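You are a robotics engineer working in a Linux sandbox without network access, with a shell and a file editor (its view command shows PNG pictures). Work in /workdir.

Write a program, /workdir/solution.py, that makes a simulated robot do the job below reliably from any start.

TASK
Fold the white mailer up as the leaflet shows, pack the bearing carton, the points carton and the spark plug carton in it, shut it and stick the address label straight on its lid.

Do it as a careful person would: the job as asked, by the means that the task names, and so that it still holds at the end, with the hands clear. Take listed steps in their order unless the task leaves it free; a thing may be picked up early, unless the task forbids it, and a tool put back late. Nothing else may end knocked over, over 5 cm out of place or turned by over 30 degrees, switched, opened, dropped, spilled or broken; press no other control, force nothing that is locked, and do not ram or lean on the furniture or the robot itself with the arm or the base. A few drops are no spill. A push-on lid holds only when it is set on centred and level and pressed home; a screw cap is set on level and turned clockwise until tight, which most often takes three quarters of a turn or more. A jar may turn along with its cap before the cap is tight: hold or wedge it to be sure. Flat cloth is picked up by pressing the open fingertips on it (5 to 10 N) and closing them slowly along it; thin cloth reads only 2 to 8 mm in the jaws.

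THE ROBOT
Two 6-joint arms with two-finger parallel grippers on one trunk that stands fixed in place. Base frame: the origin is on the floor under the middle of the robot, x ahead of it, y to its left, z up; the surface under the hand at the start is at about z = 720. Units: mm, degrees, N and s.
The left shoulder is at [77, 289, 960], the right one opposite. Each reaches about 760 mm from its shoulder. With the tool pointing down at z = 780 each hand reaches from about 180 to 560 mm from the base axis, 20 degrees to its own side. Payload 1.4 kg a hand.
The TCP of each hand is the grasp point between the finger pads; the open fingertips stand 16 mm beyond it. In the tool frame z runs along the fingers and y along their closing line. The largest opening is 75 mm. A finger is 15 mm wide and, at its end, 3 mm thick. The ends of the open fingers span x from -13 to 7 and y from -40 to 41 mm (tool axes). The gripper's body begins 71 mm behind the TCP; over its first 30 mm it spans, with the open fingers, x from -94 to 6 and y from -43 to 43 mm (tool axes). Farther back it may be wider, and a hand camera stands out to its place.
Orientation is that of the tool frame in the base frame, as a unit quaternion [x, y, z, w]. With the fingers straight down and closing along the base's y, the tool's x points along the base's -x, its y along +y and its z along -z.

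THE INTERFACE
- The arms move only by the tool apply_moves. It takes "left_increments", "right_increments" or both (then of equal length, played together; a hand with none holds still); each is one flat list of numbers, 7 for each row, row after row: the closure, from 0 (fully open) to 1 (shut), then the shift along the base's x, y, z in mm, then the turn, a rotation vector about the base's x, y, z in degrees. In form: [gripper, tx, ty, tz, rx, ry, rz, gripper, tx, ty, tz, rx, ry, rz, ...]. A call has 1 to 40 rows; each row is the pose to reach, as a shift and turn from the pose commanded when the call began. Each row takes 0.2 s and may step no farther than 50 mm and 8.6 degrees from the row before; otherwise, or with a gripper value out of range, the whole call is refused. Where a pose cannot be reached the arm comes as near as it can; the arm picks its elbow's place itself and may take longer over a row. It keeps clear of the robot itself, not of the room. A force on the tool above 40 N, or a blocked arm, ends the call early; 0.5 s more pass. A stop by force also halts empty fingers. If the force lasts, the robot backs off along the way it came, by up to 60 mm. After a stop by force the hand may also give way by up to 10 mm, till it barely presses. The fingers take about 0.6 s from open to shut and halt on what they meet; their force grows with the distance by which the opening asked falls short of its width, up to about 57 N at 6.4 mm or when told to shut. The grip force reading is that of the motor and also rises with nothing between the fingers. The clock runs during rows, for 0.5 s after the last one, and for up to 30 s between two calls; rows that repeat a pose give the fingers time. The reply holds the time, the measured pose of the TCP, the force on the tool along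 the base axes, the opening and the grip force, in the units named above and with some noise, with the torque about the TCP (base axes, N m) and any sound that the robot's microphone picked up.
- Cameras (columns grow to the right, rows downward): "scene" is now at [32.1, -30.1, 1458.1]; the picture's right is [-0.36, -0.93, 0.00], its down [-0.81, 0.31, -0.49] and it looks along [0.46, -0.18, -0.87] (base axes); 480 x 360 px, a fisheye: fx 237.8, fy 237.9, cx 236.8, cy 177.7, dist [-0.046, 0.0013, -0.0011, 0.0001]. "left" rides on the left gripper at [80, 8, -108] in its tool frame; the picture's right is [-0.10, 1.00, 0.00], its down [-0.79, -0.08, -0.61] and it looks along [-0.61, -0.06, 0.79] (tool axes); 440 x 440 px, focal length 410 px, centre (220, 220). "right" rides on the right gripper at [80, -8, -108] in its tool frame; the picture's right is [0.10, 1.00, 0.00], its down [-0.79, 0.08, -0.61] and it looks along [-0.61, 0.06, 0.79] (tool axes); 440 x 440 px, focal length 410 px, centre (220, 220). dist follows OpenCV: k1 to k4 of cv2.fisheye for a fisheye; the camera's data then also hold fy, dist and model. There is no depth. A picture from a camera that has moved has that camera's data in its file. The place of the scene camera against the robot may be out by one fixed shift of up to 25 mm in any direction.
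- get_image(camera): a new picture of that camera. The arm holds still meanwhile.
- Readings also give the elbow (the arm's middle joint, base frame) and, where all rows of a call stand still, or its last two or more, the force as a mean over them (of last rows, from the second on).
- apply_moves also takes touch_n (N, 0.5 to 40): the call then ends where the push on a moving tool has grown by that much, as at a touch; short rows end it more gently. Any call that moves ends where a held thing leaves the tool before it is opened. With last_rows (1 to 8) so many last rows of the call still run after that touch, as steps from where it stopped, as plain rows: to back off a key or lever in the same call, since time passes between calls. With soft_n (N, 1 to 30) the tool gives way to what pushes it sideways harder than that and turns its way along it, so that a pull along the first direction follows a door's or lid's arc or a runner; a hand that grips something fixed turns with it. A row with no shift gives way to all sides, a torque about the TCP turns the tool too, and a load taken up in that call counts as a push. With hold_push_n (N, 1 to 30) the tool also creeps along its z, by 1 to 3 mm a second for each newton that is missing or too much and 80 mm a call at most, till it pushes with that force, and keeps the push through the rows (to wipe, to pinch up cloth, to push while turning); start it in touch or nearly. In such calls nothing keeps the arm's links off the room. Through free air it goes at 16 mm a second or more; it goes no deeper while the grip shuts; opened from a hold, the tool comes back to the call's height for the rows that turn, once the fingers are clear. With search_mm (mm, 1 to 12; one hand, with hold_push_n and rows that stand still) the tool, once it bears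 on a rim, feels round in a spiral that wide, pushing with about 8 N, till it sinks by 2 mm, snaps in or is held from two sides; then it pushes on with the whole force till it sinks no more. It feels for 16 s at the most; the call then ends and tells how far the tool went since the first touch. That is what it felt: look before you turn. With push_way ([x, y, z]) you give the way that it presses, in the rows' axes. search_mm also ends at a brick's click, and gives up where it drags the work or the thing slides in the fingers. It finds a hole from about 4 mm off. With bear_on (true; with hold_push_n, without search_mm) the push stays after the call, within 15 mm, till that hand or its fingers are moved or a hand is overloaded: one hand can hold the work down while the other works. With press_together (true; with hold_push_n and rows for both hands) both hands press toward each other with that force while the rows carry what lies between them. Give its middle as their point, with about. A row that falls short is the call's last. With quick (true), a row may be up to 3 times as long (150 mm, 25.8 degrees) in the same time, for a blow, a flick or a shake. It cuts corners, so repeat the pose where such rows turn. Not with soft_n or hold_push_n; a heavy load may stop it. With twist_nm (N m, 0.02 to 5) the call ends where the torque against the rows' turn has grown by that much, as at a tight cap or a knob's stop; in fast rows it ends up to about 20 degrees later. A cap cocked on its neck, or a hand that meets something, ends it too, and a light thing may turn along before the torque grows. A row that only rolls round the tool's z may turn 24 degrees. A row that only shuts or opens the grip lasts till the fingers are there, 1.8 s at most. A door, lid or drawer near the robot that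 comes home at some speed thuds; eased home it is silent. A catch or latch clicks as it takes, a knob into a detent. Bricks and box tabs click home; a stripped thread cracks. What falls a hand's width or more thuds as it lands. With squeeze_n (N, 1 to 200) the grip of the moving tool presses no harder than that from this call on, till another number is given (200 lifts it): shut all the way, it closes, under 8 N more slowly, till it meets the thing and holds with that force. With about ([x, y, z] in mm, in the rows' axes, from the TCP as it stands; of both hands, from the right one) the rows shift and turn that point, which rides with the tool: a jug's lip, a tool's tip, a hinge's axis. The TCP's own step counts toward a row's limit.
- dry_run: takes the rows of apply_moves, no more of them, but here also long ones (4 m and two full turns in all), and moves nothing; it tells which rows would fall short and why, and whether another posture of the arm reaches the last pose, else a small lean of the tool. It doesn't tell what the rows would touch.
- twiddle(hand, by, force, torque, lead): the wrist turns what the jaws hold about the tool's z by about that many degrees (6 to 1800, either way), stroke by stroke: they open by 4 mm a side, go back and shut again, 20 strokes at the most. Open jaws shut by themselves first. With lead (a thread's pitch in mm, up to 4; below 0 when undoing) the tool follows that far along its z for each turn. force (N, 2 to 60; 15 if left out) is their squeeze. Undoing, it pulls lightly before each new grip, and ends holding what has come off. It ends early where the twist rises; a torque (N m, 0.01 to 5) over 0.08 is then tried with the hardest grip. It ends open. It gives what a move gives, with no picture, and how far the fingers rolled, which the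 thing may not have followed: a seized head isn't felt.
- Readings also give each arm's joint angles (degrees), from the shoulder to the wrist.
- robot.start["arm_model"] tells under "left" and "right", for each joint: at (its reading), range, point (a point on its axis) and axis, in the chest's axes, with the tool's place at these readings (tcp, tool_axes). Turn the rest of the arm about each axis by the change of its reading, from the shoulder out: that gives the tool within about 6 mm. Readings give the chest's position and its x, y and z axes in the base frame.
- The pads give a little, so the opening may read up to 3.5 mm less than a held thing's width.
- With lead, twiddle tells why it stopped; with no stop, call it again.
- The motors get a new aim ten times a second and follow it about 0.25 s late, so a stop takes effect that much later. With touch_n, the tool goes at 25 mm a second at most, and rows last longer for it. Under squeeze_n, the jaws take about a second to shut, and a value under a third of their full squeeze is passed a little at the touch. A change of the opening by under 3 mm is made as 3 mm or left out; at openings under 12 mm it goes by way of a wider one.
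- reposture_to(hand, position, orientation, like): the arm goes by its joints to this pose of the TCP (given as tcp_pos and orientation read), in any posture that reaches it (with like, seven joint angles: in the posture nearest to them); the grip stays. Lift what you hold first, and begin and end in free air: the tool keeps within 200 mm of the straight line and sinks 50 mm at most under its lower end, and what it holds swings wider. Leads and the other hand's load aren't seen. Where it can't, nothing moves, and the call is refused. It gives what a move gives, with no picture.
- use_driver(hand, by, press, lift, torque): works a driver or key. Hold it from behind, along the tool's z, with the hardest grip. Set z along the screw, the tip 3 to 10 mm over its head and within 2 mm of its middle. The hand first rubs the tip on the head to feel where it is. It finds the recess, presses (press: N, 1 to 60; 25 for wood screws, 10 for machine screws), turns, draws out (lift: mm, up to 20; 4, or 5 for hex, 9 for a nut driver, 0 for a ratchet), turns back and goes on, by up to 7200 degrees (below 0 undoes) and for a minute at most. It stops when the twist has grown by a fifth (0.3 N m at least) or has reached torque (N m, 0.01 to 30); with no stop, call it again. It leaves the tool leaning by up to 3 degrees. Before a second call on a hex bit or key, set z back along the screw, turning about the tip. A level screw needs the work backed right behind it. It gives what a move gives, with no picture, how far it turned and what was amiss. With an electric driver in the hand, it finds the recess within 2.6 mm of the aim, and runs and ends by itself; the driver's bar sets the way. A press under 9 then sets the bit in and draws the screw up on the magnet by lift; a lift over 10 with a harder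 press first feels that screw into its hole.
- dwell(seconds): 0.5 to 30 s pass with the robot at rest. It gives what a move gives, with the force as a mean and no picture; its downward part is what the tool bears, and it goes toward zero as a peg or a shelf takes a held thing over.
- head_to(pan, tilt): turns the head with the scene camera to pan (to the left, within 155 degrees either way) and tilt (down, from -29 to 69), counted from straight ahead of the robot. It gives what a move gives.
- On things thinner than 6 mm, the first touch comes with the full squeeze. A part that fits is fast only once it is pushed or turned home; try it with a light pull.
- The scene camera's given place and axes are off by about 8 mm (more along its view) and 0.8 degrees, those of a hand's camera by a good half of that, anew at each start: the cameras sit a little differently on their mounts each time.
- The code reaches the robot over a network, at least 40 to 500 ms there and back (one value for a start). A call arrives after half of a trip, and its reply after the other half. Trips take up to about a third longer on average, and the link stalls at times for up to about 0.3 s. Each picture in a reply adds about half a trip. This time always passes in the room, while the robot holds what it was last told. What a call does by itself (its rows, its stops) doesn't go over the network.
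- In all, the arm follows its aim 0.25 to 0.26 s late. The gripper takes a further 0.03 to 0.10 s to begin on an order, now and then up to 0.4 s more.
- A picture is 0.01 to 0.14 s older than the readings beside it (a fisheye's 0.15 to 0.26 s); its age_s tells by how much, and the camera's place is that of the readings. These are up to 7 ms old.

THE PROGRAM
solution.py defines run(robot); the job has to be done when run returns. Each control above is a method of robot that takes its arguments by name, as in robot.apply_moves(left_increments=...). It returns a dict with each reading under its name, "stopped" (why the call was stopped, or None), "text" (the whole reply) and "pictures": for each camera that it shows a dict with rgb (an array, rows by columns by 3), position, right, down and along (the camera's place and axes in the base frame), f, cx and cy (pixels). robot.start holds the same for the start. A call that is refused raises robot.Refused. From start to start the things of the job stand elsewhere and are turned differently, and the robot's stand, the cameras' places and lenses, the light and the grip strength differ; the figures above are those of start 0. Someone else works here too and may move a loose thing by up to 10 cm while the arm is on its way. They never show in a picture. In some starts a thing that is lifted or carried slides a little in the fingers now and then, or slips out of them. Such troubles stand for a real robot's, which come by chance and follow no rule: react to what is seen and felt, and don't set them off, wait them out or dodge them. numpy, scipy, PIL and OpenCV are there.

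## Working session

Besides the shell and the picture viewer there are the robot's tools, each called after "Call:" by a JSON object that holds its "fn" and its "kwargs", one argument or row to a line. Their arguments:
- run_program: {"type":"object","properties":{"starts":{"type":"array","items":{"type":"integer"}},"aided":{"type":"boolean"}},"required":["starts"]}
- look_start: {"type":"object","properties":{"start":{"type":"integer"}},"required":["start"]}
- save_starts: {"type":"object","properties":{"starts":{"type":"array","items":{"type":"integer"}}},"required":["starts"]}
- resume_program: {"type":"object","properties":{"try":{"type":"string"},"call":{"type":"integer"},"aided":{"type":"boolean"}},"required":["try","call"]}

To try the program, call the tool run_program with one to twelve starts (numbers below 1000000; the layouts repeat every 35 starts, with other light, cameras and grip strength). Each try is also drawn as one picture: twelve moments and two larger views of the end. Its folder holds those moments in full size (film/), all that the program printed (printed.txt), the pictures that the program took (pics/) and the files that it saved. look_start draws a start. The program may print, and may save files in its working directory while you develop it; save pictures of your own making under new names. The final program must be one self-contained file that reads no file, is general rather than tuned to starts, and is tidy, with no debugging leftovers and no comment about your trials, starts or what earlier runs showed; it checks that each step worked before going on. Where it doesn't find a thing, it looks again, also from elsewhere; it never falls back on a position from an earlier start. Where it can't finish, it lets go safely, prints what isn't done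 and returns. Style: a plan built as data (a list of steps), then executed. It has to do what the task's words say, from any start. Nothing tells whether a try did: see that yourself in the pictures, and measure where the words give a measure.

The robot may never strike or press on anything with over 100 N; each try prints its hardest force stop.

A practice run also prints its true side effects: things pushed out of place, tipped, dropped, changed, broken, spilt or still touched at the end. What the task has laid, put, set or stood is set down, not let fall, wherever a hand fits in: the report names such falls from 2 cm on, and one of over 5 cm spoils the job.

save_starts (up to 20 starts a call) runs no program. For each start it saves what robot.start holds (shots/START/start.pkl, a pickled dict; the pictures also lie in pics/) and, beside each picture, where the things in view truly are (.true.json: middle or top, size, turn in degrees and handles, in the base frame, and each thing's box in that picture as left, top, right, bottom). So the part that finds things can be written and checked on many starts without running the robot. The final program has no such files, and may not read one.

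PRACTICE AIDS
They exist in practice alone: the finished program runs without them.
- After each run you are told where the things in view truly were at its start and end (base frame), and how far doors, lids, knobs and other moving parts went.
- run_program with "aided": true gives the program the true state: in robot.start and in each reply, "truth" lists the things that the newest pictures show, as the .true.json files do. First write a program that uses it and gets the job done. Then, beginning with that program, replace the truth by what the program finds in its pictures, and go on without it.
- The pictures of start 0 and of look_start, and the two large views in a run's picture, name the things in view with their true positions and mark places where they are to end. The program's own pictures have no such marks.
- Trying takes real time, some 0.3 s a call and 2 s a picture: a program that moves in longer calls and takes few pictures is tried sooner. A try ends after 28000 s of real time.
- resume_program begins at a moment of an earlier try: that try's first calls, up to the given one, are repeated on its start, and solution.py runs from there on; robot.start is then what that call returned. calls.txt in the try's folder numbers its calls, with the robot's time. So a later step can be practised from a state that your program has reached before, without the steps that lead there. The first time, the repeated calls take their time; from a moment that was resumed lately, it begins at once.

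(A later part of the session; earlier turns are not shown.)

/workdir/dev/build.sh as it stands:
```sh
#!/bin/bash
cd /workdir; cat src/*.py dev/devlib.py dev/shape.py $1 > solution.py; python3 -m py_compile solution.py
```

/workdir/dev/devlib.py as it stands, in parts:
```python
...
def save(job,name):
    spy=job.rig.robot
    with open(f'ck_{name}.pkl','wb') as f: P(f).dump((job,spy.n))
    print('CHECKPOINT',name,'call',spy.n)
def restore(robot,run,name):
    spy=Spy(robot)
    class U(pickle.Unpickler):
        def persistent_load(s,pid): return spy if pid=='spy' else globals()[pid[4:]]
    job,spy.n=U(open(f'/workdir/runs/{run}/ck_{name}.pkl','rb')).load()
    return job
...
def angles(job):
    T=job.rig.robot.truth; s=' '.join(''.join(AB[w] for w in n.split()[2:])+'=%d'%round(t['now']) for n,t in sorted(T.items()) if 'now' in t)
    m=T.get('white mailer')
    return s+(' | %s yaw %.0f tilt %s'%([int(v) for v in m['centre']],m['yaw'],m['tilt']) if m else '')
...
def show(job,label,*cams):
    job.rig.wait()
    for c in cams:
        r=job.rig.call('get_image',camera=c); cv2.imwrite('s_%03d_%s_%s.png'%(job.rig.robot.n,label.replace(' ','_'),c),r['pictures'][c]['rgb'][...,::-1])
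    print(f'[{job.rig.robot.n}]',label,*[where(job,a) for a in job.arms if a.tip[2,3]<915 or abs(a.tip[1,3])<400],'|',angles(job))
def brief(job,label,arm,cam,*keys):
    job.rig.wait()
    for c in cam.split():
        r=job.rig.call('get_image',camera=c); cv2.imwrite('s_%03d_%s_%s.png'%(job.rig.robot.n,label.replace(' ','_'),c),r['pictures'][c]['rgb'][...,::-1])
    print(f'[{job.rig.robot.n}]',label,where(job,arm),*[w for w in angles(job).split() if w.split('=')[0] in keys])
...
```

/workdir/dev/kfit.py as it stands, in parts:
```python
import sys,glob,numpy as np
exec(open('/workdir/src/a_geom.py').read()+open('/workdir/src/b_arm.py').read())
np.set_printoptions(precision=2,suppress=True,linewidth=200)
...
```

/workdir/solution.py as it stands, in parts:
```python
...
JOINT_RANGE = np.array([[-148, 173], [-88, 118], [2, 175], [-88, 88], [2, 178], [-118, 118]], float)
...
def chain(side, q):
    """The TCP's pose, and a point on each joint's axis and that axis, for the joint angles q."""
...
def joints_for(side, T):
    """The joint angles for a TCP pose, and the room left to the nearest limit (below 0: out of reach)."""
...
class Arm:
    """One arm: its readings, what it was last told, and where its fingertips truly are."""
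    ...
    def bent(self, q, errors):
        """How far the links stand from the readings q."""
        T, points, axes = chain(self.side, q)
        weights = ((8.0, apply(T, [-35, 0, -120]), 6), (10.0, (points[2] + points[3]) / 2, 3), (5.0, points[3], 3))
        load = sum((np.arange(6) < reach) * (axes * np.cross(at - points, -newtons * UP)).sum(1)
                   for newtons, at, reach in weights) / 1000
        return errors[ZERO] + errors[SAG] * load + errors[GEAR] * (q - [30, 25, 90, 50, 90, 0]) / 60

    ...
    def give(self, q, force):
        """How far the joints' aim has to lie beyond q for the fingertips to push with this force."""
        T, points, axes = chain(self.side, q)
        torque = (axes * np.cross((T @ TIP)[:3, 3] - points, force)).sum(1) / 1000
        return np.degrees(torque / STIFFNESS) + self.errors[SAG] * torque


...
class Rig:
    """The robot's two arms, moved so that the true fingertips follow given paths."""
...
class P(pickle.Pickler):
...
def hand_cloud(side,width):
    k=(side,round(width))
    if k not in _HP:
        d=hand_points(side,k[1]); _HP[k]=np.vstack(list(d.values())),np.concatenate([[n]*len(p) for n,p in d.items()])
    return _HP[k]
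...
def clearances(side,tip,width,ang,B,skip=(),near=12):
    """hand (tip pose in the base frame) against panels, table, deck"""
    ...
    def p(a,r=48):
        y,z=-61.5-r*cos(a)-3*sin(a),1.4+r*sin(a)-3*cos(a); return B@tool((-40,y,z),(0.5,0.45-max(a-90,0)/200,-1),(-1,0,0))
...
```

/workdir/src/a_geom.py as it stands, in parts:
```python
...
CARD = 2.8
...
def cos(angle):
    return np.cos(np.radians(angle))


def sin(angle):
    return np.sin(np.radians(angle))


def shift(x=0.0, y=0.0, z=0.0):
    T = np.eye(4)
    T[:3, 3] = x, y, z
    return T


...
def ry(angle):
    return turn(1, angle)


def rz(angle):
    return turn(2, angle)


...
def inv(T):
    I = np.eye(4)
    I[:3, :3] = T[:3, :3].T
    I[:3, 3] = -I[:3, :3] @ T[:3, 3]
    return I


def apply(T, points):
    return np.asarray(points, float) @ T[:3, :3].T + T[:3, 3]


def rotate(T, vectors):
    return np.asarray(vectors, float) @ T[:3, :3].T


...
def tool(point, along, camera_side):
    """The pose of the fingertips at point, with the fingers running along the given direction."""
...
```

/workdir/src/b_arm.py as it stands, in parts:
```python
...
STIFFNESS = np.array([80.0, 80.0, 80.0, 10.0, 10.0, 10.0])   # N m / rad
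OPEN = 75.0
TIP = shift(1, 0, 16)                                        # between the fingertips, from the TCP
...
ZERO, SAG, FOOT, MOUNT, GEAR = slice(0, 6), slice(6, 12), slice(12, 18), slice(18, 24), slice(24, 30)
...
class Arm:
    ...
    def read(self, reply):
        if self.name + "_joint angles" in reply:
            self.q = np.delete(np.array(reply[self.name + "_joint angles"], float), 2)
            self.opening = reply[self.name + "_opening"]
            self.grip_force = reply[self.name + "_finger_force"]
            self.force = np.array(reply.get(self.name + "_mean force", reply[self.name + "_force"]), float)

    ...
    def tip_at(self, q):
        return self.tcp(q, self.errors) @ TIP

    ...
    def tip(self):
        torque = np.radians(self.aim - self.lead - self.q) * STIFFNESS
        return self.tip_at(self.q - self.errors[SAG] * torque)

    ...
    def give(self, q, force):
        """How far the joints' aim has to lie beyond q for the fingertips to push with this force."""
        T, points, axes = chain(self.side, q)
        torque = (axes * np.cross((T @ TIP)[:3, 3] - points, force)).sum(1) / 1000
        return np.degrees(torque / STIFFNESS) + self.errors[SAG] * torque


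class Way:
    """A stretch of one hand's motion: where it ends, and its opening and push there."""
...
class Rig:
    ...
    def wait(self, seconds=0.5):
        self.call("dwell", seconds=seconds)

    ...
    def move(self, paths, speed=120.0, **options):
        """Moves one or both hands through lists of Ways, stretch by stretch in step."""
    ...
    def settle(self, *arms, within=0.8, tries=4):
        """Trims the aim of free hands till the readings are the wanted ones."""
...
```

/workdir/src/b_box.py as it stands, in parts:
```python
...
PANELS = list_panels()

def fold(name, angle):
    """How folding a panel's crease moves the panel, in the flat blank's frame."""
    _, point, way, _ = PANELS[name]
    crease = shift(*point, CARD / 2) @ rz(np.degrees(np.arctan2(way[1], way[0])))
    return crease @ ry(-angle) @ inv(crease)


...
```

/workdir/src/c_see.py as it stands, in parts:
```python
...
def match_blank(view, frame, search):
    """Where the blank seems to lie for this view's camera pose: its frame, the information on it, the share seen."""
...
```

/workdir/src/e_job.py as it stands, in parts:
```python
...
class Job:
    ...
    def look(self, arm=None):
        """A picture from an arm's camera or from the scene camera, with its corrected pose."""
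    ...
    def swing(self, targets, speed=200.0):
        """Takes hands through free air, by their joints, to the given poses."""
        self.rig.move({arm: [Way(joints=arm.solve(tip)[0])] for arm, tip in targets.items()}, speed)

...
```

View /workdir/v/a.png

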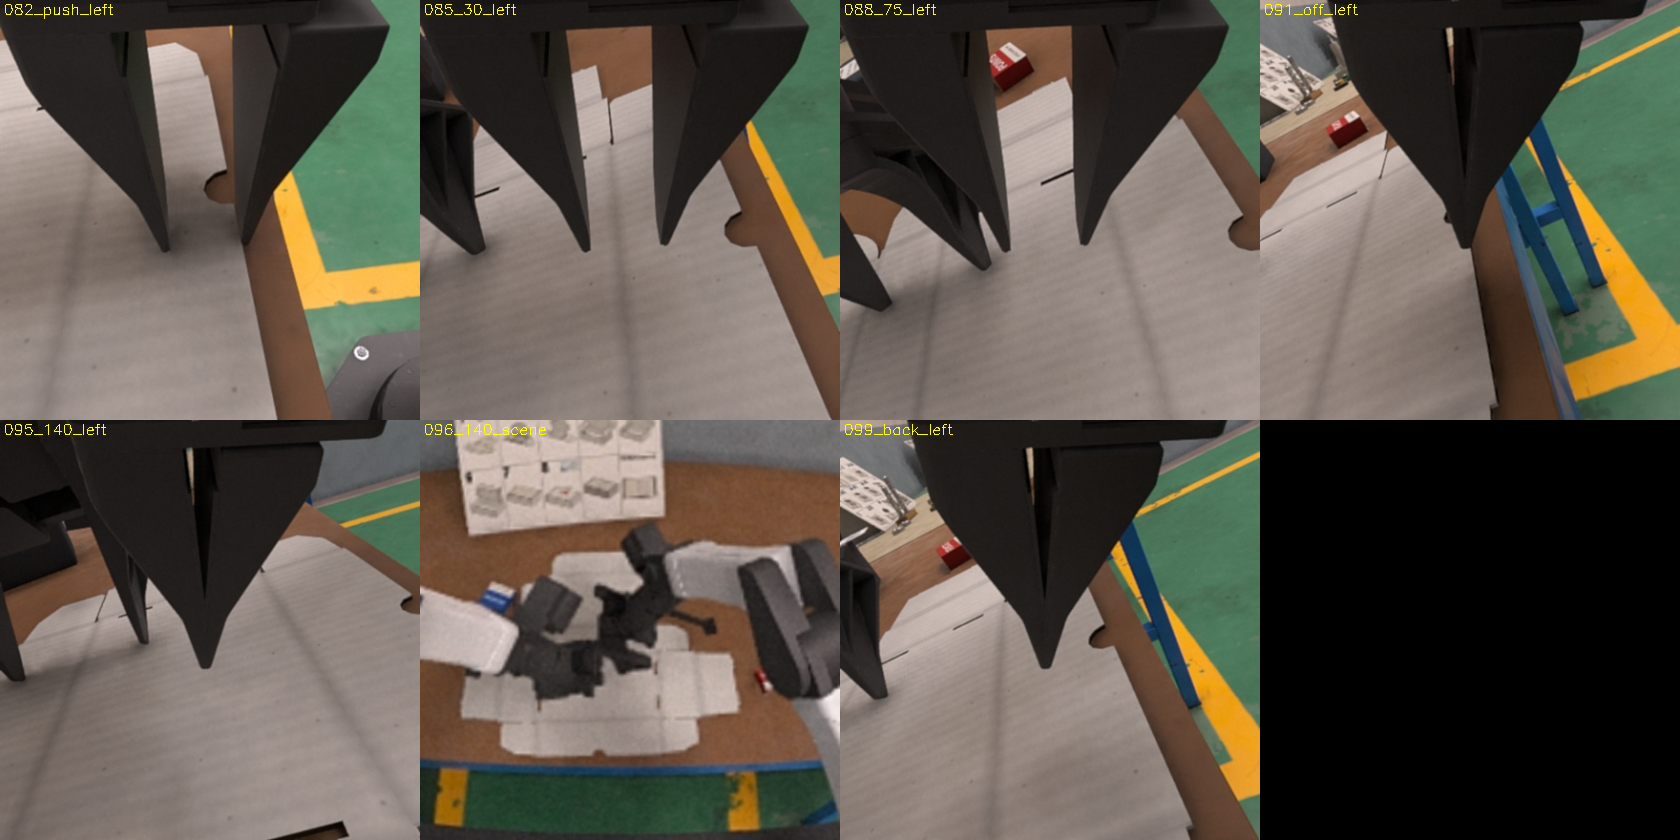

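```bash
cd /workdir; cat >> dev/devlib.py <<'E'
def finger(T,toward,width):
    return T@shift(0,-np.sign(T[:3,1]@toward)*(width/2+2),0)
def seen_tip(job,arm):
    v=job.look(arm); f,info,share=match_blank(v,job.frame,6)
    return inv(f)@arm.tip_at(arm.q),share
E
cat > dev/x.py <<'E'
def run(robot):
    job=restore(robot,'008_start18','cal')
    rig,L,R,B=job.rig,job.left,job.right,job.frame
    hold=lambda z:B@tool((35,62,z),(-sin(35),0,-cos(35)),(1,0,0))
    def t(y,z,a=8,w=24,lean=0): return B@finger(tool((-25,y,z),(lean,sin(a),-cos(a)),(-1,0,0)),(0,-1,0),w)
    job.swing({R:hold(100),L:t(-130,80)}); rig.move({R:[Way(hold(15),width=75)],L:[Way(t(-130,10),width=24)]}); rig.settle(R,L)
    rig.move({R:[hold(6),Way(push=(0,0,-20))]},25); brief(job,'hold',R,'')
    save(job,'hold')
    def st():
        rig.wait(); m=inv(B)@L.tip_at(L.q); s=np.sign(m[1,1]); p=apply(m,(0,-s*14,0))
        return '%.1f %.1f F%s a=%s'%(p[1],p[2],rotate(inv(B),L.force)[1:],round(rig.robot.truth['white mailer front wall']['now']))
    def sv():
        m,sh=seen_tip(job,L); s=np.sign(m[1,1]); p=apply(m,(0,-s*14,0)); return 'seen %.1f %.1f (%.1f)'%(p[1],p[2],sh)
    for a,lean,down,f in ((8,0.15,0,4),(8,0.15,3,4),(8,0,0,4),(8,0,3,4),(14,0.15,3,4),(8,0.15,3,7),(2,0.15,3,4)):
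        T=lambda y,z:t(y,z,a,24,lean)
        rig.move({L:[Way(T(-130,12),push=(0,0,0))]}); rig.settle(L)
        rig.move({L:[T(-129,0),Way(push=(0,0,-down))]},20); o=[st(),sv()]
        rig.move({L:[Way(T(-121,0)),Way(push=rotate(B,(0,f,-down)))]},20); o+=[st(),sv()]
        rig.move({L:[Way(T(-121,5),push=rotate(B,(0,f,0))),T(-120,11)]},20); o+=[st()]
        print(a,lean,down,f,' | '.join(o))
        rig.move({L:[Way(push=(0,0,0)),T(-135,12)]},40)
E
dev/build.sh dev/x.py
```

```text
(no output)
```

Call:
{"fn": "resume_program", "kwargs": {
  "try": "008_start18",
  "call": 66,
  "aided": true
}}

```text
start 18: the program ran to its end; ended at 298 s after 135 calls; force stops 0; side effects: pk mailer is still touched; pk mailer back is still touched; picture: runs/026_start18/film.png
truly, at the start (base frame, mm): white mailer middle [434.0, 31.0, 721.0], turned -88.0 degrees; bearing carton middle [612.0, 225.0, 729.0], turned 66.0 degrees; white mailer inside top [438.0, 31.0, 723.0], turned -88.0 degrees; points carton middle [446.0, -271.0, 730.0], turned -70.0 degrees; spark plug carton middle [565.0, 334.0, 732.0], turned -166.0 degrees; address label middle [598.0, -321.0, 795.0], turned -72.0 degrees; white mailer right front ear middle [347.0, -100.0, 721.0], turned to -0.0 degrees (shut 90.0, open 0.0); white mailer front wall middle [342.0, 28.0, 721.0], turned to 0.0 degrees (shut 90.0, open 0.0); white mailer right outer wall middle [438.0, -103.0, 721.0], turned to 0.0 degrees (shut 90.0, open 0.0); white mailer right wall top middle [439.0, -137.0, 721.0], turned to 0.0 degrees (shut 90.0, open 0.0); white mailer right inner wall middle [440.0, -171.0, 721.0], turned to 0.0 degrees (shut 90.0, open 0.0); white mailer left front ear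 middle [339.0, 155.0, 721.0], turned to -0.0 degrees (shut 90.0, open 0.0); white mailer right back ear middle [529.0, -94.0, 721.0], turned to 0.0 degrees (shut 90.0, open 0.0); white mailer left inner wall middle [428.0, 232.0, 721.0], turned to 0.0 degrees (shut 90.0, open 0.0); white mailer back wall middle [526.0, 33.0, 721.0], turned to -0.0 degrees (shut 90.0, open 0.0); white mailer left outer wall middle [430.0, 164.0, 721.0], turned to 0.0 degrees (shut 90.0, open 0.0)
truly, at the end (base frame, mm): white mailer middle [434.0, 31.0, 721.0], turned -88.0 degrees; bearing carton middle [612.0, 225.0, 729.0], turned 66.0 degrees; points carton middle [446.0, -271.0, 730.0], turned -70.0 degrees; spark plug carton middle [565.0, 334.0, 732.0], turned -166.0 degrees; white mailer front wall middle [342.0, 28.0, 722.0], turned to -0.0 degrees (shut 90.0, open 0.0); white mailer back wall middle [526.0, 33.0, 721.0], turned to -0.0 degrees (shut 90.0, open 0.0); white mailer right back ear middle [529.0, -94.0, 722.0], turned to 0.0 degrees (shut 90.0, open 0.0); white mailer left front ear middle [340.0, 155.0, 722.0], turned to 0.0 degrees (shut 90.0, open 0.0); white mailer right outer wall middle [438.0, -103.0, 721.0], turned to 0.0 degrees (shut 90.0, open 0.0); white mailer lid middle [617.0, 36.0, 721.0], turned to 0.0 degrees (shut 90.0, open 0.0); white mailer right wall top middle [439.0, -137.0, 722.0], turned to -0.0 degrees (shut 90.0, open 0.0); white mailer left outer wall middle [430.0, 165.0, 722.0], turned to 0.0 degrees (shut 90.0, open 0.0); white mailer right front ear middle [347.0, -99.0, 722.0], turned to 0.0 degrees (shut 90.0, open 0.0); white mailer right inner wall middle [440.0, -171.0, 722.0], turned to -0.0 degrees (shut 90.0, open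 0.0); white mailer left back ear middle [521.0, 161.0, 722.0], turned to 0.0 degrees (shut 90.0, open 0.0); white mailer left wall top middle [429.0, 198.0, 722.0], turned to -0.0 degrees (shut 90.0, open 0.0)
truly, parts that move: white mailer right front ear turns from 90 (shut) to 0 (open) degrees: -0 at the start, -0 to -0 on the way, 0 at the end; white mailer front wall turns from 90 (shut) to 0 (open) degrees: 0 at the start, 0 to 4.6 on the way, -0 at the end; white mailer right outer wall turns from 90 (shut) to 0 (open) degrees: 0 at the start, 0 to 0 on the way, 0 at the end; white mailer right wall top turns from 90 (shut) to 0 (open) degrees: 0 at the start, 0 to 0 on the way, -0 at the end; white mailer right inner wall turns from 90 (shut) to 0 (open) degrees: 0 at the start, 0 to 0 on the way, -0 at the end; white mailer left front ear turns from 90 (shut) to 0 (open) degrees: -0 at the start, -0 to -0 on the way, 0 at the end; white mailer right back ear turns from 90 (shut) to 0 (open) degrees: 0 at the start, 0 to 0 on the way, 0 at the end; white mailer left inner wall turns from 90 (shut) to 0 (open) degrees: 0 at the start, 0 to 0 on the way, 0 at the end
[78] hold r [29.8 59.8  4.7] F[-1.6  1.7 21.7] w75
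CHECKPOINT hold call 78
8 0.15 0 4 -129.9 0.1 F[-1.9  4.8] a=0 | seen -132.7 1.8 (0.7) | -119.1 1.2 F[-5.5  1. ] a=0 | seen -123.4 1.4 (0.8) | -118.9 5.9 F[-4.6 -2.7] a=4
8 0.15 3 4 -129.5 0.3 F[-0.8  8. ] a=1 | seen -131.9 0.1 (0.8) | -119.4 0.5 F[-6.5  5.7] a=0 | seen -123.6 -0.9 (0.7) | -94.2 19.1 F[ 0.  -0.7] a=1
8 0 0 4 -131.1 -0.9 F[-1.4  4.1] a=1 | seen -133.3 -0.6 (1.0) | -119.2 0.6 F[-5.6  1.1] a=1 | seen -123.2 -2.0 (0.8) | -119.4 5.0 F[-3.8 -2.7] a=4
8 0 3 4 -130.4 -0.8 F[-0.3  7.4] a=1 | seen -132.3 -2.2 (1.0) | -120.0 -0.7 F[-5.1  3.4] a=0 | seen -123.3 -1.3 (0.8) | -119.2 4.5 F[-4.3 -2.6] a=4
14 0.15 3 4 -129.3 0.4 F[-1.2  8.1] a=1 | seen -131.0 -1.2 (0.7) | -120.2 0.3 F[-5.8  4.6] a=0 | seen -123.6 1.4 (0.7) | -95.2 21.1 F[-0.1 -1.1] a=1
8 0.15 3 7 -130.1 0.3 F[-0.5  9. ] a=1 | seen -132.3 -1.1 (0.8) | -118.2 0.7 F[-9.   4.1] a=0 | seen -123.2 -0.7 (0.7) | -117.8 5.4 F[-7.1 -2.8] a=5
2 0.15 3 4 -129.9 1.9 F[-0.9  8.2] a=0 | seen -132.3 1.1 (0.8) | -119.4 1.9 F[-5.9  5.1] a=0 | seen -123.6 1.6 (0.8) | -90.3 17.3 F[-0.  -0.9] a=0
```

```bash
cd /workdir; python3 - <<'E'
import re
s=open('src/b_box.py').read()
i=s.index('def fold(name')
s=s[:i]+'''def flat_crease(name):
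    """A frame on a panel's crease in the flat blank: x runs out along the panel, z to the mailer's inside."""
    _, point, way, _ = PANELS[name]
    return shift(*point, CARD / 2) @ rz(np.degrees(np.arctan2(way[1], way[0])))


def folded(name, angles):
    """The pose that takes a panel's points from the flat blank to their place with the creases at these angles."""
    if PANELS[name][0] is None:
        return np.eye(4)
    return crease(name, angles) @ ry(-angles.get(name, 0.0)) @ inv(flat_crease(name))


def crease(name, angles):
    """Where that frame of a panel's crease is with the other creases at these angles."""
    return folded(PANELS[name][0], angles) @ flat_crease(name)


'''
open('src/b_box.py','w').write(s)
s=open('src/b_arm.py').read()
s=s.replace("return self.tip_at(self.q - self.errors[SAG] * torque)","return self.tip_at(self.q - YIELD * self.errors[SAG] * torque)")
s=s.replace("+ self.errors[SAG] * torque\n","+ YIELD * self.errors[SAG] * torque\n")
s=s.replace("OPEN = 75.0","YIELD = 0.6                                                  # the share of the sag that a push causes too\nOPEN = 75.0")
open('src/b_arm.py','w').write(s)
E
cat > dev/x.py <<'E'
def run(robot):
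    job=restore(robot,'026_start18','hold')
    rig,L,R,B=job.rig,job.left,job.right,job.frame
    H=B@crease('front',{}); K=('fW',)
    def P(a,r,lean,w=24,s=-25):
        p=apply(ry(-a),(r,s,-1.4)); tilt=np.interp(a,(0,40,90,140),(8,12,8,-5))
        return H@finger(tool(p,(-sin(tilt),lean,-cos(tilt)),(0,-1,0)),(1,0,0),w)
    def F(a):
        ft=1.5+a/80
        if a>=90: return rotate(H@ry(-a),(0,0,ft))
        h=min(8,ft/max(sin(a),.01)); return rotate(H,(-h,0,(ft-h*sin(a))/cos(a)))
    rig.move({L:[Way(shift(0,0,12)@P(0,69,0),width=24)]}); rig.settle(L)
    rig.move({L:[P(0,68,0),P(0,60,0),Way(push=rotate(H,(-8,0,0)))]},20); brief(job,'push',L,'',*K)
    rig.move({L:[Way(P(a,60,0),push=F(a)) for a in (2,5,10,15)]},15); brief(job,'15',L,'left',*K)
    rig.move({L:[Way(P(a,60,a/200),push=F(a)) for a in (20,30,40,50,60)]},40); brief(job,'60',L,'left',*K)
    r=lambda a:np.interp(a,(60,100),(60,47))
    rig.move({L:[Way(P(a,r(a),min(a/200,.5),s=-25-(a-60)/6),push=F(a)) for a in range(70,101,10)]},50); brief(job,'100',L,'left',*K)
    rig.move({L:[Way(P(a,r(a),.5,s=-25-(a-60)/6),push=F(a)) for a in range(110,141,10)]},50); rig.wait(10); brief(job,'140',L,'left scene',*K); print(angles(job))
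    rig.move({L:[Way(P(a,r(a),.5,s=-35),push=(0,0,0)) for a in range(130,69,-10)]},60); brief(job,'back',L,'left',*K)
    rig.move({L:[shift(0,0,70)@L.wanted],R:[Way(push=(0,0,0)),shift(0,0,90)@R.wanted]}); show(job,'end','scene')
    save(job,'F')
E
dev/build.sh dev/x.py
```

```text
(no output)
```

Call:
{"fn": "resume_program", "kwargs": {
  "try": "026_start18",
  "call": 78,
  "aided": true
}}

```text
start 18: the program crashed; ended at 166 s after 10 calls; force stops 0; side effects: pk mailer is still touched; pk mailer front is still touched; pk mailer back is still touched; picture: runs/027_start18/film.png
truly, at the start (base frame, mm): white mailer middle [434.0, 31.0, 721.0], turned -88.0 degrees; bearing carton middle [612.0, 225.0, 729.0], turned 66.0 degrees; white mailer inside top [438.0, 31.0, 723.0], turned -88.0 degrees; points carton middle [446.0, -271.0, 730.0], turned -70.0 degrees; spark plug carton middle [565.0, 334.0, 732.0], turned -166.0 degrees; address label middle [598.0, -321.0, 795.0], turned -72.0 degrees; white mailer right front ear middle [347.0, -100.0, 721.0], turned to -0.0 degrees (shut 90.0, open 0.0); white mailer front wall middle [342.0, 28.0, 721.0], turned to 0.0 degrees (shut 90.0, open 0.0); white mailer right outer wall middle [438.0, -103.0, 721.0], turned to 0.0 degrees (shut 90.0, open 0.0); white mailer right wall top middle [439.0, -137.0, 721.0], turned to 0.0 degrees (shut 90.0, open 0.0); white mailer right inner wall middle [440.0, -171.0, 721.0], turned to 0.0 degrees (shut 90.0, open 0.0); white mailer left front ear middle [339.0, 155.0, 721.0], turned to -0.0 degrees (shut 90.0, open 0.0); white mailer right back ear middle [529.0, -94.0, 721.0], turned to 0.0 degrees (shut 90.0, open 0.0);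 white mailer left inner wall middle [428.0, 232.0, 721.0], turned to 0.0 degrees (shut 90.0, open 0.0); white mailer back wall middle [526.0, 33.0, 721.0], turned to -0.0 degrees (shut 90.0, open 0.0); white mailer left outer wall middle [430.0, 164.0, 721.0], turned to 0.0 degrees (shut 90.0, open 0.0)
truly, at the end (base frame, mm): white mailer middle [434.0, 31.0, 721.0], turned -88.0 degrees; bearing carton middle [612.0, 225.0, 729.0], turned 66.0 degrees; points carton middle [446.0, -271.0, 730.0], turned -70.0 degrees; spark plug carton middle [565.0, 334.0, 732.0], turned -166.0 degrees; white mailer front wall middle [342.0, 28.0, 722.0], turned to -0.0 degrees (shut 90.0, open 0.0); white mailer back wall middle [526.0, 33.0, 721.0], turned to -0.0 degrees (shut 90.0, open 0.0); white mailer right back ear middle [529.0, -94.0, 722.0], turned to 0.0 degrees (shut 90.0, open 0.0); white mailer left front ear middle [339.0, 155.0, 722.0], turned to -0.0 degrees (shut 90.0, open 0.0); white mailer right outer wall middle [438.0, -103.0, 721.0], turned to 0.0 degrees (shut 90.0, open 0.0); white mailer lid middle [616.0, 36.0, 721.0], turned to 0.0 degrees (shut 90.0, open 0.0); white mailer right wall top middle [439.0, -137.0, 722.0], turned to -0.0 degrees (shut 90.0, open 0.0); white mailer right front ear middle [347.0, -100.0, 721.0], turned to 0.0 degrees (shut 90.0, open 0.0); white mailer left outer wall middle [430.0, 164.0, 722.0], turned to 0.0 degrees (shut 90.0, open 0.0); white mailer right inner wall middle [440.0, -171.0, 722.0], turned to -0.0 degrees (shut 90.0, open 0.0); white mailer left back ear middle [521.0, 161.0, 722.0], turned to 0.0 degrees (shut 90.0, open 0.0); white mailer left wall top middle [429.0, 198.0, 722.0], turned to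 -0.0 degrees (shut 90.0, open 0.0)
truly, parts that move: white mailer right front ear turns from 90 (shut) to 0 (open) degrees: -0 at the start, -0 to -0 on the way, 0 at the end; white mailer front wall turns from 90 (shut) to 0 (open) degrees: 0 at the start, 0 to 0 on the way, -0 at the end; white mailer right outer wall turns from 90 (shut) to 0 (open) degrees: 0 at the start, 0 to 0 on the way, 0 at the end; white mailer right wall top turns from 90 (shut) to 0 (open) degrees: 0 at the start, 0 to 0 on the way, -0 at the end; white mailer right inner wall turns from 90 (shut) to 0 (open) degrees: 0 at the start, 0 to 0 on the way, -0 at the end; white mailer left front ear turns from 90 (shut) to 0 (open) degrees: -0 at the start, -0 to -0 on the way, -0 at the end; white mailer right back ear turns from 90 (shut) to 0 (open) degrees: 0 at the start, 0 to 0 on the way, 0 at the end; white mailer left inner wall turns from 90 (shut) to 0 (open) degrees: 0 at the start, 0 to 0 on the way, 0 at the end
   [88] left hand out of reach, approached as far as the arm can: row 11 (row 11: the arm would meet the other arm; short by 13.0 mm and 3.0 degrees)
Traceback (most recent call last):
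  File "solution.py", line 835, in run
    rig.move({L:[P(0,68,0),P(0,60,0),Way(push=rotate(H,(-8,0,0)))]},20); brief(job,'push',L,'',*K)
    ~~~~~~~~^^^^^^^^^^^^^^^^^^^^^^^^^^^^^^^^^^^^^^^^^^^^^^^^^^^^^^^^^^^
  File "solution.py", line 311, in move
    self.send(aims, **options)
    ~~~~~~~~~^^^^^^^^^^^^^^^^^
  File "solution.py", line 282, in send
    raise Failed("a move was cut short: %s" % (reply["stopped"] or "out of reach"))
<run_path>.Failed: a move was cut short: out of reach
```

```bash
cd /workdir; cat > dev/mock.py <<'E'
"""offline run of solution.py with an ideal robot: reach, hand-hand gaps, panel clearances"""
import sys,os,numpy as np
sys.path.insert(0,'/workdir'); os.makedirs('/tmp/mock',exist_ok=True); os.chdir('/tmp/mock')
G={'__name__':'sol'}; exec(compile(open('/workdir/solution.py').read(),'solution.py','exec'),G); globals().update({k:v for k,v in G.items() if not k.startswith('__')})
G['MOCK']=True
class R:
    start={}; Refused=Exception
JOB=[None]; _restore=restore
def rs(*a): JOB[0]=_restore(*a); return JOB[0]
G['restore']=rs
def call(s,control,**a):
    for arm in s.arms: arm.q=arm.goal.copy(); arm.opening=arm.width
    return {'stopped':None}
Rig.call=call; Rig.wait=lambda s,seconds=0:None; Rig.settle=lambda s,*a,**k:None
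G['brief']=lambda job,label,*a:print('--',label); G['show']=lambda job,label,*a:print('--',label); G['save']=lambda *a:None; G['angles']=lambda job:''
def links(side,q):
    P=chain(side,q)[1]; w=apply(chain(side,q)[0],[-44,0,-166.3])
    return np.vstack([np.linspace(P[2],P[3],16),np.linspace(P[3],P[4],5)])
def cloud(side,q,w,fingers):
    p,n=hand_cloud(side,w); keep=np.ones(len(p),bool) if fingers else ~np.isin(n,('f1','f2'))
    return apply(chain(side,q)[0],p[keep]),n[keep]
def between(qa,wa,qb,wb,fingers):
    a,na=cloud(1,qa,wa,fingers); b,nb=cloud(-1,qb,wb,fingers); la,lb=links(1,qa),links(-1,qb); ta,tb=cKDTree(a),cKDTree(b)
    d,i=ta.query(b,distance_upper_bound=120); j=d.argmin(); out=[(d[j],na[min(i[j],len(a)-1)]+'/'+nb[j])]
    d,i=ta.query(lb); out.append((d.min()-35,na[i[d.argmin()]]+'/link')); d,i=tb.query(la); out.append((d.min()-35,'link/'+nb[i[d.argmin()]]))
    out.append((cKDTree(la).query(lb)[0].min()-70,'link/link'))
    return min(out)
_move=Rig.move; N=[0]
def move(s,paths,speed=120.0,**o):
    trace={arm:[] for arm in s.arms}; give=Arm.give; before={arm:(arm.goal,arm.aim,arm.width) for arm in s.arms}; sent={}
    def g(arm,q,f): trace[arm].append(q); return give(arm,q,f)
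    Arm.give=g; Rig.send=lambda s,aims,**o:sent.update(aims)
    try: _move(s,paths,speed,**o)
    finally: Arm.give=give
    n=max(map(len,sent.values())); N[0]+=1; job=JOB[0]; notes={}; gc=gw=(999,'')
    for k in sorted(set(range(0,n,max(1,n//10)))|{n-1}):
        st=[(trace[a][k],*sent[a][k]) if a in sent else before[a] for a in s.arms]
        true=[x[0]+a.bent(x[0],a.errors) for a,x in zip(s.arms,st)]
        gc=min(gc,between(st[0][1],st[0][2],st[1][1],st[1][2],False)); gw=min(gw,between(true[0],st[0][2],true[1],st[1][2],True))
        for a,x in zip(s.arms,st):
            room=min((x[1]-JOINT_RANGE[:,0]).min(),(JOINT_RANGE[:,1]-x[1]).min(),joints_for(a.side,chain(a.side,x[1])[0])[1])
            if room<6: notes[a.name[0]+' AIMROOM']=min(notes.get(a.name[0]+' AIMROOM',(99,)),(room,str(x[1].round())))
            ang=getattr(job,'assume',None)
            if ang is not None:
                for c in clearances(a.side,a.tip_at(x[0]),x[2],ang((k+1)/n) if callable(ang) else ang,job.frame,near=8):
                    key,_,v=c.partition('='); key,_,at=key.partition('@'); key=a.name[0]+' '+key
                    notes[key]=min(notes.get(key,(99,)),(float(v.split()[0]) if v else 0,at))
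    for a in sent: a.aim,a.width=sent[a][-1]
    call(s,'')
    t=' '.join(['cmd %.0f %s'%gc]*int(gc[0]<CMD)+['true %.0f %s'%gw]*int(gw[0]<20)+['[%s%s %.0f]'%(k,'@'+v[1] if v[1] else '',v[0]) for k,v in notes.items()])
    if t: print('  m%d line %d:'%(N[0],sys._getframe(1).f_lineno-L0),t)
Rig.move=move; CMD=float(sys.argv[1]) if len(sys.argv)>1 else 45
L0=G['run'].__code__.co_firstlineno-1
G['run'](R())
E
python3 dev/mock.py 120
```

```text
  m1 line 12: cmd 57 plate/plate
  m2 line 13: cmd 12 plate/link
-- push
  m3 line 14: cmd 14 plate/link
-- 15
  m4 line 15: cmd 23 plate/link
-- 60
  m5 line 17: cmd 34 plate/link true 0 f1/f1
-- 100
  m6 line 18: cmd 53 plate/link true 0 f1/plate
-- 140

  m7 line 19: cmd 55 plate/link true 0 f1/f1
-- back
  m8 line 20: cmd 38 plate/plate true 17 plate/f1
-- end
```

```bash
cd /workdir; cat > /tmp/t.py <<'E'
exec(open('/workdir/dev/mock.py').read().replace("G['run'](R())",""))
job=restore(R(),'026_start18','hold'); B=job.frame
for a in job.arms:
    for q in (a.goal,a.aim):
        T,P,_=chain(a.side,q); print(a.name,q,apply(inv(B),T[:3,3]),apply(inv(B),P[2:5]).tolist())
E
python3 /tmp/t.py | sed 's/\(\.[0-9]\)[0-9]*/\1/g'
```

```text
left [ 51.8  42.1 104.1  32.1  98.9 -40.2] [ -30.3 -107.5   30.9] [[-125.3, -246.4, 435.9], [23.2, -134.3, 265.7], [25.0, -132.9, 191.7]]
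left [ 52.1  43.2 104.7  32.6  99.4 -39.5] [ -38.1 -114.2   23.8] [[-121.8, -245.0, 432.5], [23.3, -136.6, 257.0], [22.8, -136.9, 183.0]]
right [ 29.   57.9  75.5  25.5  60.9 -53.5] [28.1 62.6 25.7] [[203.3, -161.5, 380.3], [100.8, 32.2, 255.7], [88.3, 55.8, 186.6]]
right [ 28.9  66.3  81.2  33.4  67.8 -53.8] [ 97.5 -23.9 -68.8] [[195.3, -145.3, 346.3], [110.3, 16.0, 172.1], [110.8, 15.1, 98.1]]
```

```bash
cd /workdir; cat > dev/x.py <<'E'
def run(robot):
    job=restore(robot,'008_start18','cal')
    rig,L,R,B=job.rig,job.left,job.right,job.frame
    H=B@crease('front',{}); K=('fW',)
    hold=lambda z:B@tool((38,70,z),(-sin(42),0,-cos(42)),(1,0,0))
    def P(a,r,lean,w=24,s=-42):
        p=apply(ry(-a),(r,s,-1.4)); tilt=np.interp(a,(0,40,90,140),(8,14,14,14))
        return H@finger(tool(p,(-sin(tilt),lean,-cos(tilt)),(0,-1,0)),(1,0,0),w)
    def F(a):
        ft=1.5+a/80
        if a>=90: return rotate(H@ry(-a),(0,0,ft))
        h=min(7,ft/max(sin(a),.01)); return rotate(H,(-h,0,(ft-h*sin(a))/cos(a)))
    job.swing({R:hold(100),L:shift(0,0,80)@P(0,69,0)}); rig.move({R:[Way(hold(15),width=75)],L:[Way(shift(0,0,12)@P(0,69,0),width=24)]}); rig.settle(R,L)
    rig.move({R:[hold(6),Way(push=(0,0,-20))]},25); brief(job,'hold',R,'')
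    rig.move({L:[P(0,68,0),P(0,60,0),Way(push=rotate(H,(-7,0,0)))]},20); brief(job,'push',L,'',*K)
    rig.move({L:[Way(P(a,60,0),push=F(a)) for a in (2,5,10,15)]},15); brief(job,'15',L,'left',*K)
    rig.move({L:[Way(P(a,60,a/200),push=F(a)) for a in (20,30,40,50,60)]},40); brief(job,'60',L,'left',*K)
    r=lambda a:np.interp(a,(60,100),(60,47))
    rig.move({L:[Way(P(a,r(a),min(a/200,.5)),push=F(a)) for a in range(70,101,10)]},50); brief(job,'100',L,'left',*K)
    rig.move({L:[Way(P(a,r(a),.5),push=F(a)) for a in range(110,141,10)]},50); rig.wait(10); brief(job,'140',L,'left scene',*K); print(angles(job))
    rig.move({L:[Way(P(a,r(a),.5),push=(0,0,0)) for a in range(130,69,-10)]},60); brief(job,'back',L,'left',*K)
    rig.move({L:[shift(0,0,70)@L.wanted],R:[Way(push=(0,0,0)),shift(0,0,90)@R.wanted]}); show(job,'end','scene')
    save(job,'F')
E
dev/build.sh dev/x.py; python3 dev/mock.py 60
```

```text
  m3 line 14: cmd 53 plate/plate
-- hold
  m4 line 15: cmd 35 plate/plate
-- push
  m5 line 16: cmd 48 plate/link
-- 15
  m6 line 17: cmd 52 plate/link
-- 60
-- 100
  m8 line 20: true 7 f1/plate
-- 140

  m9 line 21: true 10 f1/f1
-- back
  m10 line 22: cmd 56 plate/plate
-- end
```

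Call:
{"fn": "resume_program", "kwargs": {
  "try": "008_start18",
  "call": 66,
  "aided": true
}}

```text
start 18: the program ran to its end; ended at 192 s after 34 calls; force stops 0; side effects: none; picture: runs/028_start18/film.png
truly, at the start (base frame, mm): white mailer middle [434.0, 31.0, 721.0], turned -88.0 degrees; bearing carton middle [612.0, 225.0, 729.0], turned 66.0 degrees; white mailer inside top [438.0, 31.0, 723.0], turned -88.0 degrees; points carton middle [446.0, -271.0, 730.0], turned -70.0 degrees; spark plug carton middle [565.0, 334.0, 732.0], turned -166.0 degrees; address label middle [598.0, -321.0, 795.0], turned -72.0 degrees; white mailer right front ear middle [347.0, -100.0, 721.0], turned to -0.0 degrees (shut 90.0, open 0.0); white mailer front wall middle [342.0, 28.0, 721.0], turned to 0.0 degrees (shut 90.0, open 0.0); white mailer right outer wall middle [438.0, -103.0, 721.0], turned to 0.0 degrees (shut 90.0, open 0.0); white mailer right wall top middle [439.0, -137.0, 721.0], turned to 0.0 degrees (shut 90.0, open 0.0); white mailer right inner wall middle [440.0, -171.0, 721.0], turned to 0.0 degrees (shut 90.0, open 0.0); white mailer left front ear middle [339.0, 155.0, 721.0], turned to -0.0 degrees (shut 90.0, open 0.0); white mailer right back ear middle [529.0, -94.0, 721.0], turned to 0.0 degrees (shut 90.0, open 0.0); white mailer left inner wall middle [428.0, 232.0, 721.0], turned to 0.0 degrees (shut 90.0, open 0.0); white mailer back wall middle [526.0, 33.0, 721.0], turned to -0.0 degrees (shut 90.0, open 0.0); white mailer left outer wall middle [430.0, 164.0, 721.0], turned to 0.0 degrees (shut 90.0, open 0.0)
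truly, at the end (base frame, mm): white mailer middle [435.0, 31.0, 722.0], turned -88.0 degrees; bearing carton middle [612.0, 225.0, 729.0], turned 66.0 degrees; white mailer inside top [439.0, 31.0, 723.0], turned -88.0 degrees; points carton middle [446.0, -271.0, 730.0], turned -70.0 degrees; spark plug carton middle [565.0, 334.0, 732.0], turned -166.0 degrees; address label middle [598.0, -321.0, 795.0], turned -72.0 degrees; white mailer back wall middle [527.0, 33.0, 722.0], turned to -0.0 degrees (shut 90.0, open 0.0); white mailer right back ear middle [529.0, -94.0, 722.0], turned to 0.0 degrees (shut 90.0, open 0.0); white mailer right outer wall middle [438.0, -103.0, 722.0], turned to 0.0 degrees (shut 90.0, open 0.0); white mailer front wall middle [343.0, 28.0, 722.0], turned to 0.1 degrees (shut 90.0, open 0.0); white mailer lid middle [617.0, 36.0, 722.0], turned to 0.0 degrees (shut 90.0, open 0.0); white mailer left front ear middle [340.0, 156.0, 722.0], turned to -0.0 degrees (shut 90.0, open 0.0); white mailer right lid wing middle [621.0, -79.0, 722.0], turned to 0.0 degrees (shut 90.0, open 0.0); white mailer right wall top middle [439.0, -137.0, 722.0], turned to -0.0 degrees (shut 90.0, open 0.0); white mailer left outer wall middle [431.0, 165.0, 722.0], turned to -0.0 degrees (shut 90.0, open 0.0); white mailer right inner wall middle [440.0, -170.0, 722.0], turned to -0.0 degrees (shut 90.0, open 0.0)
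truly, parts that move: white mailer right front ear turns from 90 (shut) to 0 (open) degrees: -0 at the start, -0 to -0 on the way, -0 at the end; white mailer front wall turns from 90 (shut) to 0 (open) degrees: 0 at the start, 0 to 0.1 on the way, 0.1 at the end; white mailer right outer wall turns from 90 (shut) to 0 (open) degrees: 0 at the start, 0 to 0 on the way, 0 at the end; white mailer right wall top turns from 90 (shut) to 0 (open) degrees: 0 at the start, 0 to 0 on the way, -0 at the end; white mailer right inner wall turns from 90 (shut) to 0 (open) degrees: 0 at the start, 0 to 0 on the way, -0 at the end; white mailer left front ear turns from 90 (shut) to 0 (open) degrees: -0 at the start, -0 to -0 on the way, -0 at the end; white mailer right back ear turns from 90 (shut) to 0 (open) degrees: 0 at the start, 0 to 0 on the way, 0 at the end; white mailer left inner wall turns from 90 (shut) to 0 (open) degrees: 0 at the start, 0 to 0 on the way, 0 at the end
[78] hold r [33.9 65.9  3.5] F[-1.3  1.2 20.7] w75
[80] push l [ -40.9 -111.6    0.2] F[ 0.4 -6.4  0.6] w25 fW=0
[83] 15 l [-37.3 -73.7  31.5] F[ 0.7 -0.  -1.1] w24 fW=0
[86] 60 l [-38.9 -61.2  63. ] F[ 1.6  1.3 -0.7] w24 fW=0
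[89] 100 l [-40.2 -19.6  60.6] F[-0.3 -1.3  0.8] w24 fW=0
[94] 140 l [-42.7  -0.2  36. ] F[-1.  -1.6  0.7] w24 fW=0
bW=0 fW=0 LbE=0 LfE=0 LinW=0 LoutW=0 lid=0 RbE=0 RinW=0 Rlidwing=0 RoutW=0 RWtop=0 | [435, 31, 721] yaw -88 tilt 0
[97] back l [-43.9 -70.3  55.5] F[ 0.7  1.9 -0.8] w24 fW=0
[100] end l [-44.4 -68.9 126.5] F[ 0.3 -0.3 -1. ] w24 r [36.9 69.6 90.5] F[-0.6  0.2 -1.1] w75 | bW=0 fW=0 LbE=0 LfE=0 LoutW=0 lid=0 RbE=0 RinW=0 Rlidwing=0 RoutW=0 RWtop=0 | [435, 31, 722] yaw -88 tilt 0
CHECKPOINT F call 100
```

```bash
cd /workdir; cat > dev/x.py <<'E'
def run(robot):
    job=restore(robot,'008_start18','cal')
    rig,L,R,B=job.rig,job.left,job.right,job.frame
    H=B@crease('front',{})
    hold=lambda z:B@tool((38,70,z),(-sin(42),0,-cos(42)),(1,0,0))
    def P(x,z,tilt=8,w=24,s=-42): return H@finger(tool((x,s,z-1.4),(-sin(tilt),0,-cos(tilt)),(0,-1,0)),(1,0,0),w)
    job.swing({R:hold(100),L:P(69,80)}); rig.move({R:[Way(hold(15),width=75)],L:[Way(P(69,12),width=24)]}); rig.settle(R,L)
    rig.move({R:[hold(6),Way(push=(0,0,-20))]},25); rig.wait(); save(job,'hold')
    def st():
        m=inv(B)@L.tip; s=np.sign(m[1,1]); p=apply(m,(0,-s*14,0))
        return '%.1f/%.1f'%(p[2],61*sin(rig.robot.truth['white mailer front wall']['now']))+('!' if p[1]>-113 else '')
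    for tilt,down,f in ((8,0,3),(8,0,7),(8,2,4),(8,2,7),(16,1,4),(16,1,7),(0,1,5),(-8,1,5),(24,1,5)):
        rig.move({L:[Way(P(70,12,tilt),push=(0,0,0))]}); rig.settle(L)
        rig.move({L:[P(66,0,tilt),Way(push=(0,0,-down)),P(60,0,tilt),Way(push=rotate(H,(-f,0,-down)))]},20); rig.wait(); o=[st()]
        rig.move({L:[Way(push=rotate(H,(-f,0,0)))]},20); o+=[st()]
        for z in (2,4,6,9,12,16,20):
            rig.move({L:[P(60,z,tilt)]},20); o+=[st()]
            if '!' in o[-1]: break
        else: rig.wait(3); o+=[st()]
        print(tilt,down,f,' '.join(o))
        rig.move({L:[Way(push=(0,0,0)),P(75,20,tilt)]},40)
E
dev/build.sh dev/x.py; python3 dev/mock.py 30
```

```text
Traceback (most recent call last):
  File "/workdir/dev/mock.py", line 54, in <module>
    G['run'](R())
    ~~~~~~~~^^^^^
  File "solution.py", line 836, in run
    rig.move({L:[P(66,0,tilt),Way(push=(0,0,-down)),P(60,0,tilt),Way(push=rotate(H,(-f,0,-down)))]},20); rig.wait(); o=[st()]
                                                                                                                        ~~^^
  File "solution.py", line 833, in st
    return '%.1f/%.1f'%(p[2],61*sin(rig.robot.truth['white mailer front wall']['now']))+('!' if p[1]>-113 else '')
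                                    ~~~~~~~~~~~~~~~^^^^^^^^^^^^^^^^^^^^^^^^^^^
KeyError: 'white mailer front wall'
```

Call:
{"fn": "resume_program", "kwargs": {
  "try": "008_start18",
  "call": 66,
  "aided": true
}}

```text
start 18: the program crashed; ended at 310 s after 144 calls; force stops 0; side effects: pk mailer is still touched; pk mailer back is still touched; picture: runs/029_start18/film.png
truly, at the start (base frame, mm): white mailer middle [434.0, 31.0, 721.0], turned -88.0 degrees; bearing carton middle [612.0, 225.0, 729.0], turned 66.0 degrees; white mailer inside top [438.0, 31.0, 723.0], turned -88.0 degrees; points carton middle [446.0, -271.0, 730.0], turned -70.0 degrees; spark plug carton middle [565.0, 334.0, 732.0], turned -166.0 degrees; address label middle [598.0, -321.0, 795.0], turned -72.0 degrees; white mailer right front ear middle [347.0, -100.0, 721.0], turned to -0.0 degrees (shut 90.0, open 0.0); white mailer front wall middle [342.0, 28.0, 721.0], turned to 0.0 degrees (shut 90.0, open 0.0); white mailer right outer wall middle [438.0, -103.0, 721.0], turned to 0.0 degrees (shut 90.0, open 0.0); white mailer right wall top middle [439.0, -137.0, 721.0], turned to 0.0 degrees (shut 90.0, open 0.0); white mailer right inner wall middle [440.0, -171.0, 721.0], turned to 0.0 degrees (shut 90.0, open 0.0); white mailer left front ear middle [339.0, 155.0, 721.0], turned to -0.0 degrees (shut 90.0, open 0.0); white mailer right back ear middle [529.0, -94.0, 721.0], turned to 0.0 degrees (shut 90.0, open 0.0); white mailer left inner wall middle [428.0, 232.0, 721.0], turned to 0.0 degrees (shut 90.0, open 0.0); white mailer back wall middle [526.0, 33.0, 721.0], turned to -0.0 degrees (shut 90.0, open 0.0); white mailer left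 outer wall middle [430.0, 164.0, 721.0], turned to 0.0 degrees (shut 90.0, open 0.0)
truly, at the end (base frame, mm): white mailer middle [435.0, 31.0, 721.0], turned -89.0 degrees; points carton middle [446.0, -271.0, 730.0], turned -70.0 degrees; spark plug carton middle [565.0, 334.0, 732.0], turned -166.0 degrees; white mailer front wall middle [343.0, 29.0, 722.0], turned to -0.0 degrees (shut 90.0, open 0.0); white mailer back wall middle [527.0, 33.0, 721.0], turned to -0.0 degrees (shut 90.0, open 0.0); white mailer right back ear middle [529.0, -94.0, 722.0], turned to 0.0 degrees (shut 90.0, open 0.0); white mailer left front ear middle [341.0, 156.0, 722.0], turned to 0.0 degrees (shut 90.0, open 0.0); white mailer right outer wall middle [438.0, -103.0, 722.0], turned to 0.0 degrees (shut 90.0, open 0.0); white mailer lid middle [617.0, 35.0, 721.0], turned to 0.0 degrees (shut 90.0, open 0.0); white mailer left outer wall middle [432.0, 165.0, 722.0], turned to 0.0 degrees (shut 90.0, open 0.0); white mailer right lid wing middle [621.0, -79.0, 722.0], turned to 0.0 degrees (shut 90.0, open 0.0); white mailer right wall top middle [439.0, -137.0, 722.0], turned to -0.0 degrees (shut 90.0, open 0.0); white mailer left wall top middle [431.0, 199.0, 722.0], turned to -0.0 degrees (shut 90.0, open 0.0); white mailer right front ear middle [347.0, -99.0, 722.0], turned to 0.0 degrees (shut 90.0, open 0.0); white mailer right inner wall middle [440.0, -170.0, 722.0], turned to -0.0 degrees (shut 90.0, open 0.0); white mailer left back ear middle [523.0, 160.0, 722.0], turned to 0.0 degrees (shut 90.0, open 0.0)
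truly, parts that move: white mailer right front ear turns from 90 (shut) to 0 (open) degrees: -0 at the start, -0 to -0 on the way, 0 at the end; white mailer front wall turns from 90 (shut) to 0 (open) degrees: 0 at the start, 0 to 9.1 on the way, -0 at the end; white mailer right outer wall turns from 90 (shut) to 0 (open) degrees: 0 at the start, 0 to 0 on the way, 0 at the end; white mailer right wall top turns from 90 (shut) to 0 (open) degrees: 0 at the start, 0 to 0 on the way, -0 at the end; white mailer right inner wall turns from 90 (shut) to 0 (open) degrees: 0 at the start, 0 to 0 on the way, -0 at the end; white mailer left front ear turns from 90 (shut) to 0 (open) degrees: -0 at the start, -0 to -0 on the way, 0 at the end; white mailer right back ear turns from 90 (shut) to 0 (open) degrees: 0 at the start, 0 to 0 on the way, 0 at the end; white mailer left inner wall turns from 90 (shut) to 0 (open) degrees: 0 at the start, 0 to 0 on the way, 0 at the end
CHECKPOINT hold call 78
8 0 3 -0.7/0.0 -0.7/-0.0 -0.3/0.2 -0.4/0.3 0.2/1.0 4.0/1.3 13.2/1.3!
8 0 7 -1.4/1.3 -1.4/1.2 -1.5/1.3 -1.6/1.4 -1.1/1.5 1.3/4.4 3.7/6.5 6.8/9.6 26.8/-0.0!
8 2 4 -1.0/-0.0 -1.4/-0.0 -1.2/0.0 0.6/1.6 1.8/2.7 3.5/4.9 6.0/6.8 19.5/0.3!
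8 2 7 -2.4/0.0 -2.4/0.0 -2.2/0.2 -1.2/1.2 -0.6/1.7 2.5/4.7 3.6/6.0 7.3/9.4 20.2/-0.0!
16 1 4 -1.2/-0.0 -1.5/-0.0 -1.0/0.0 -1.1/0.2 0.6/1.9 2.3/3.5 16.5/1.1!
16 1 7 -1.8/1.1 -1.9/1.1 -2.3/1.1 -1.8/1.2 -0.7/2.3 1.2/4.1 3.0/6.3 6.5/9.4 35.9/0.0!
0 1 5 4.2/-0.0! 4.3/-0.0! 6.0/-0.0!
   [210] left hand out of reach, approached as far as the arm can: row 1 (row 1: the arm would meet the other arm; short by 17.0 mm and 2.0 degrees)
Traceback (most recent call last):
  File "solution.py", line 839, in run
    rig.move({L:[P(60,z,tilt)]},20); o+=[st()]
    ~~~~~~~~^^^^^^^^^^^^^^^^^^^^^^^
  File "solution.py", line 311, in move
    self.send(aims, **options)
    ~~~~~~~~~^^^^^^^^^^^^^^^^^
  File "solution.py", line 282, in send
    raise Failed("a move was cut short: %s" % (reply["stopped"] or "out of reach"))
<run_path>.Failed: a move was cut short: out of reach
```

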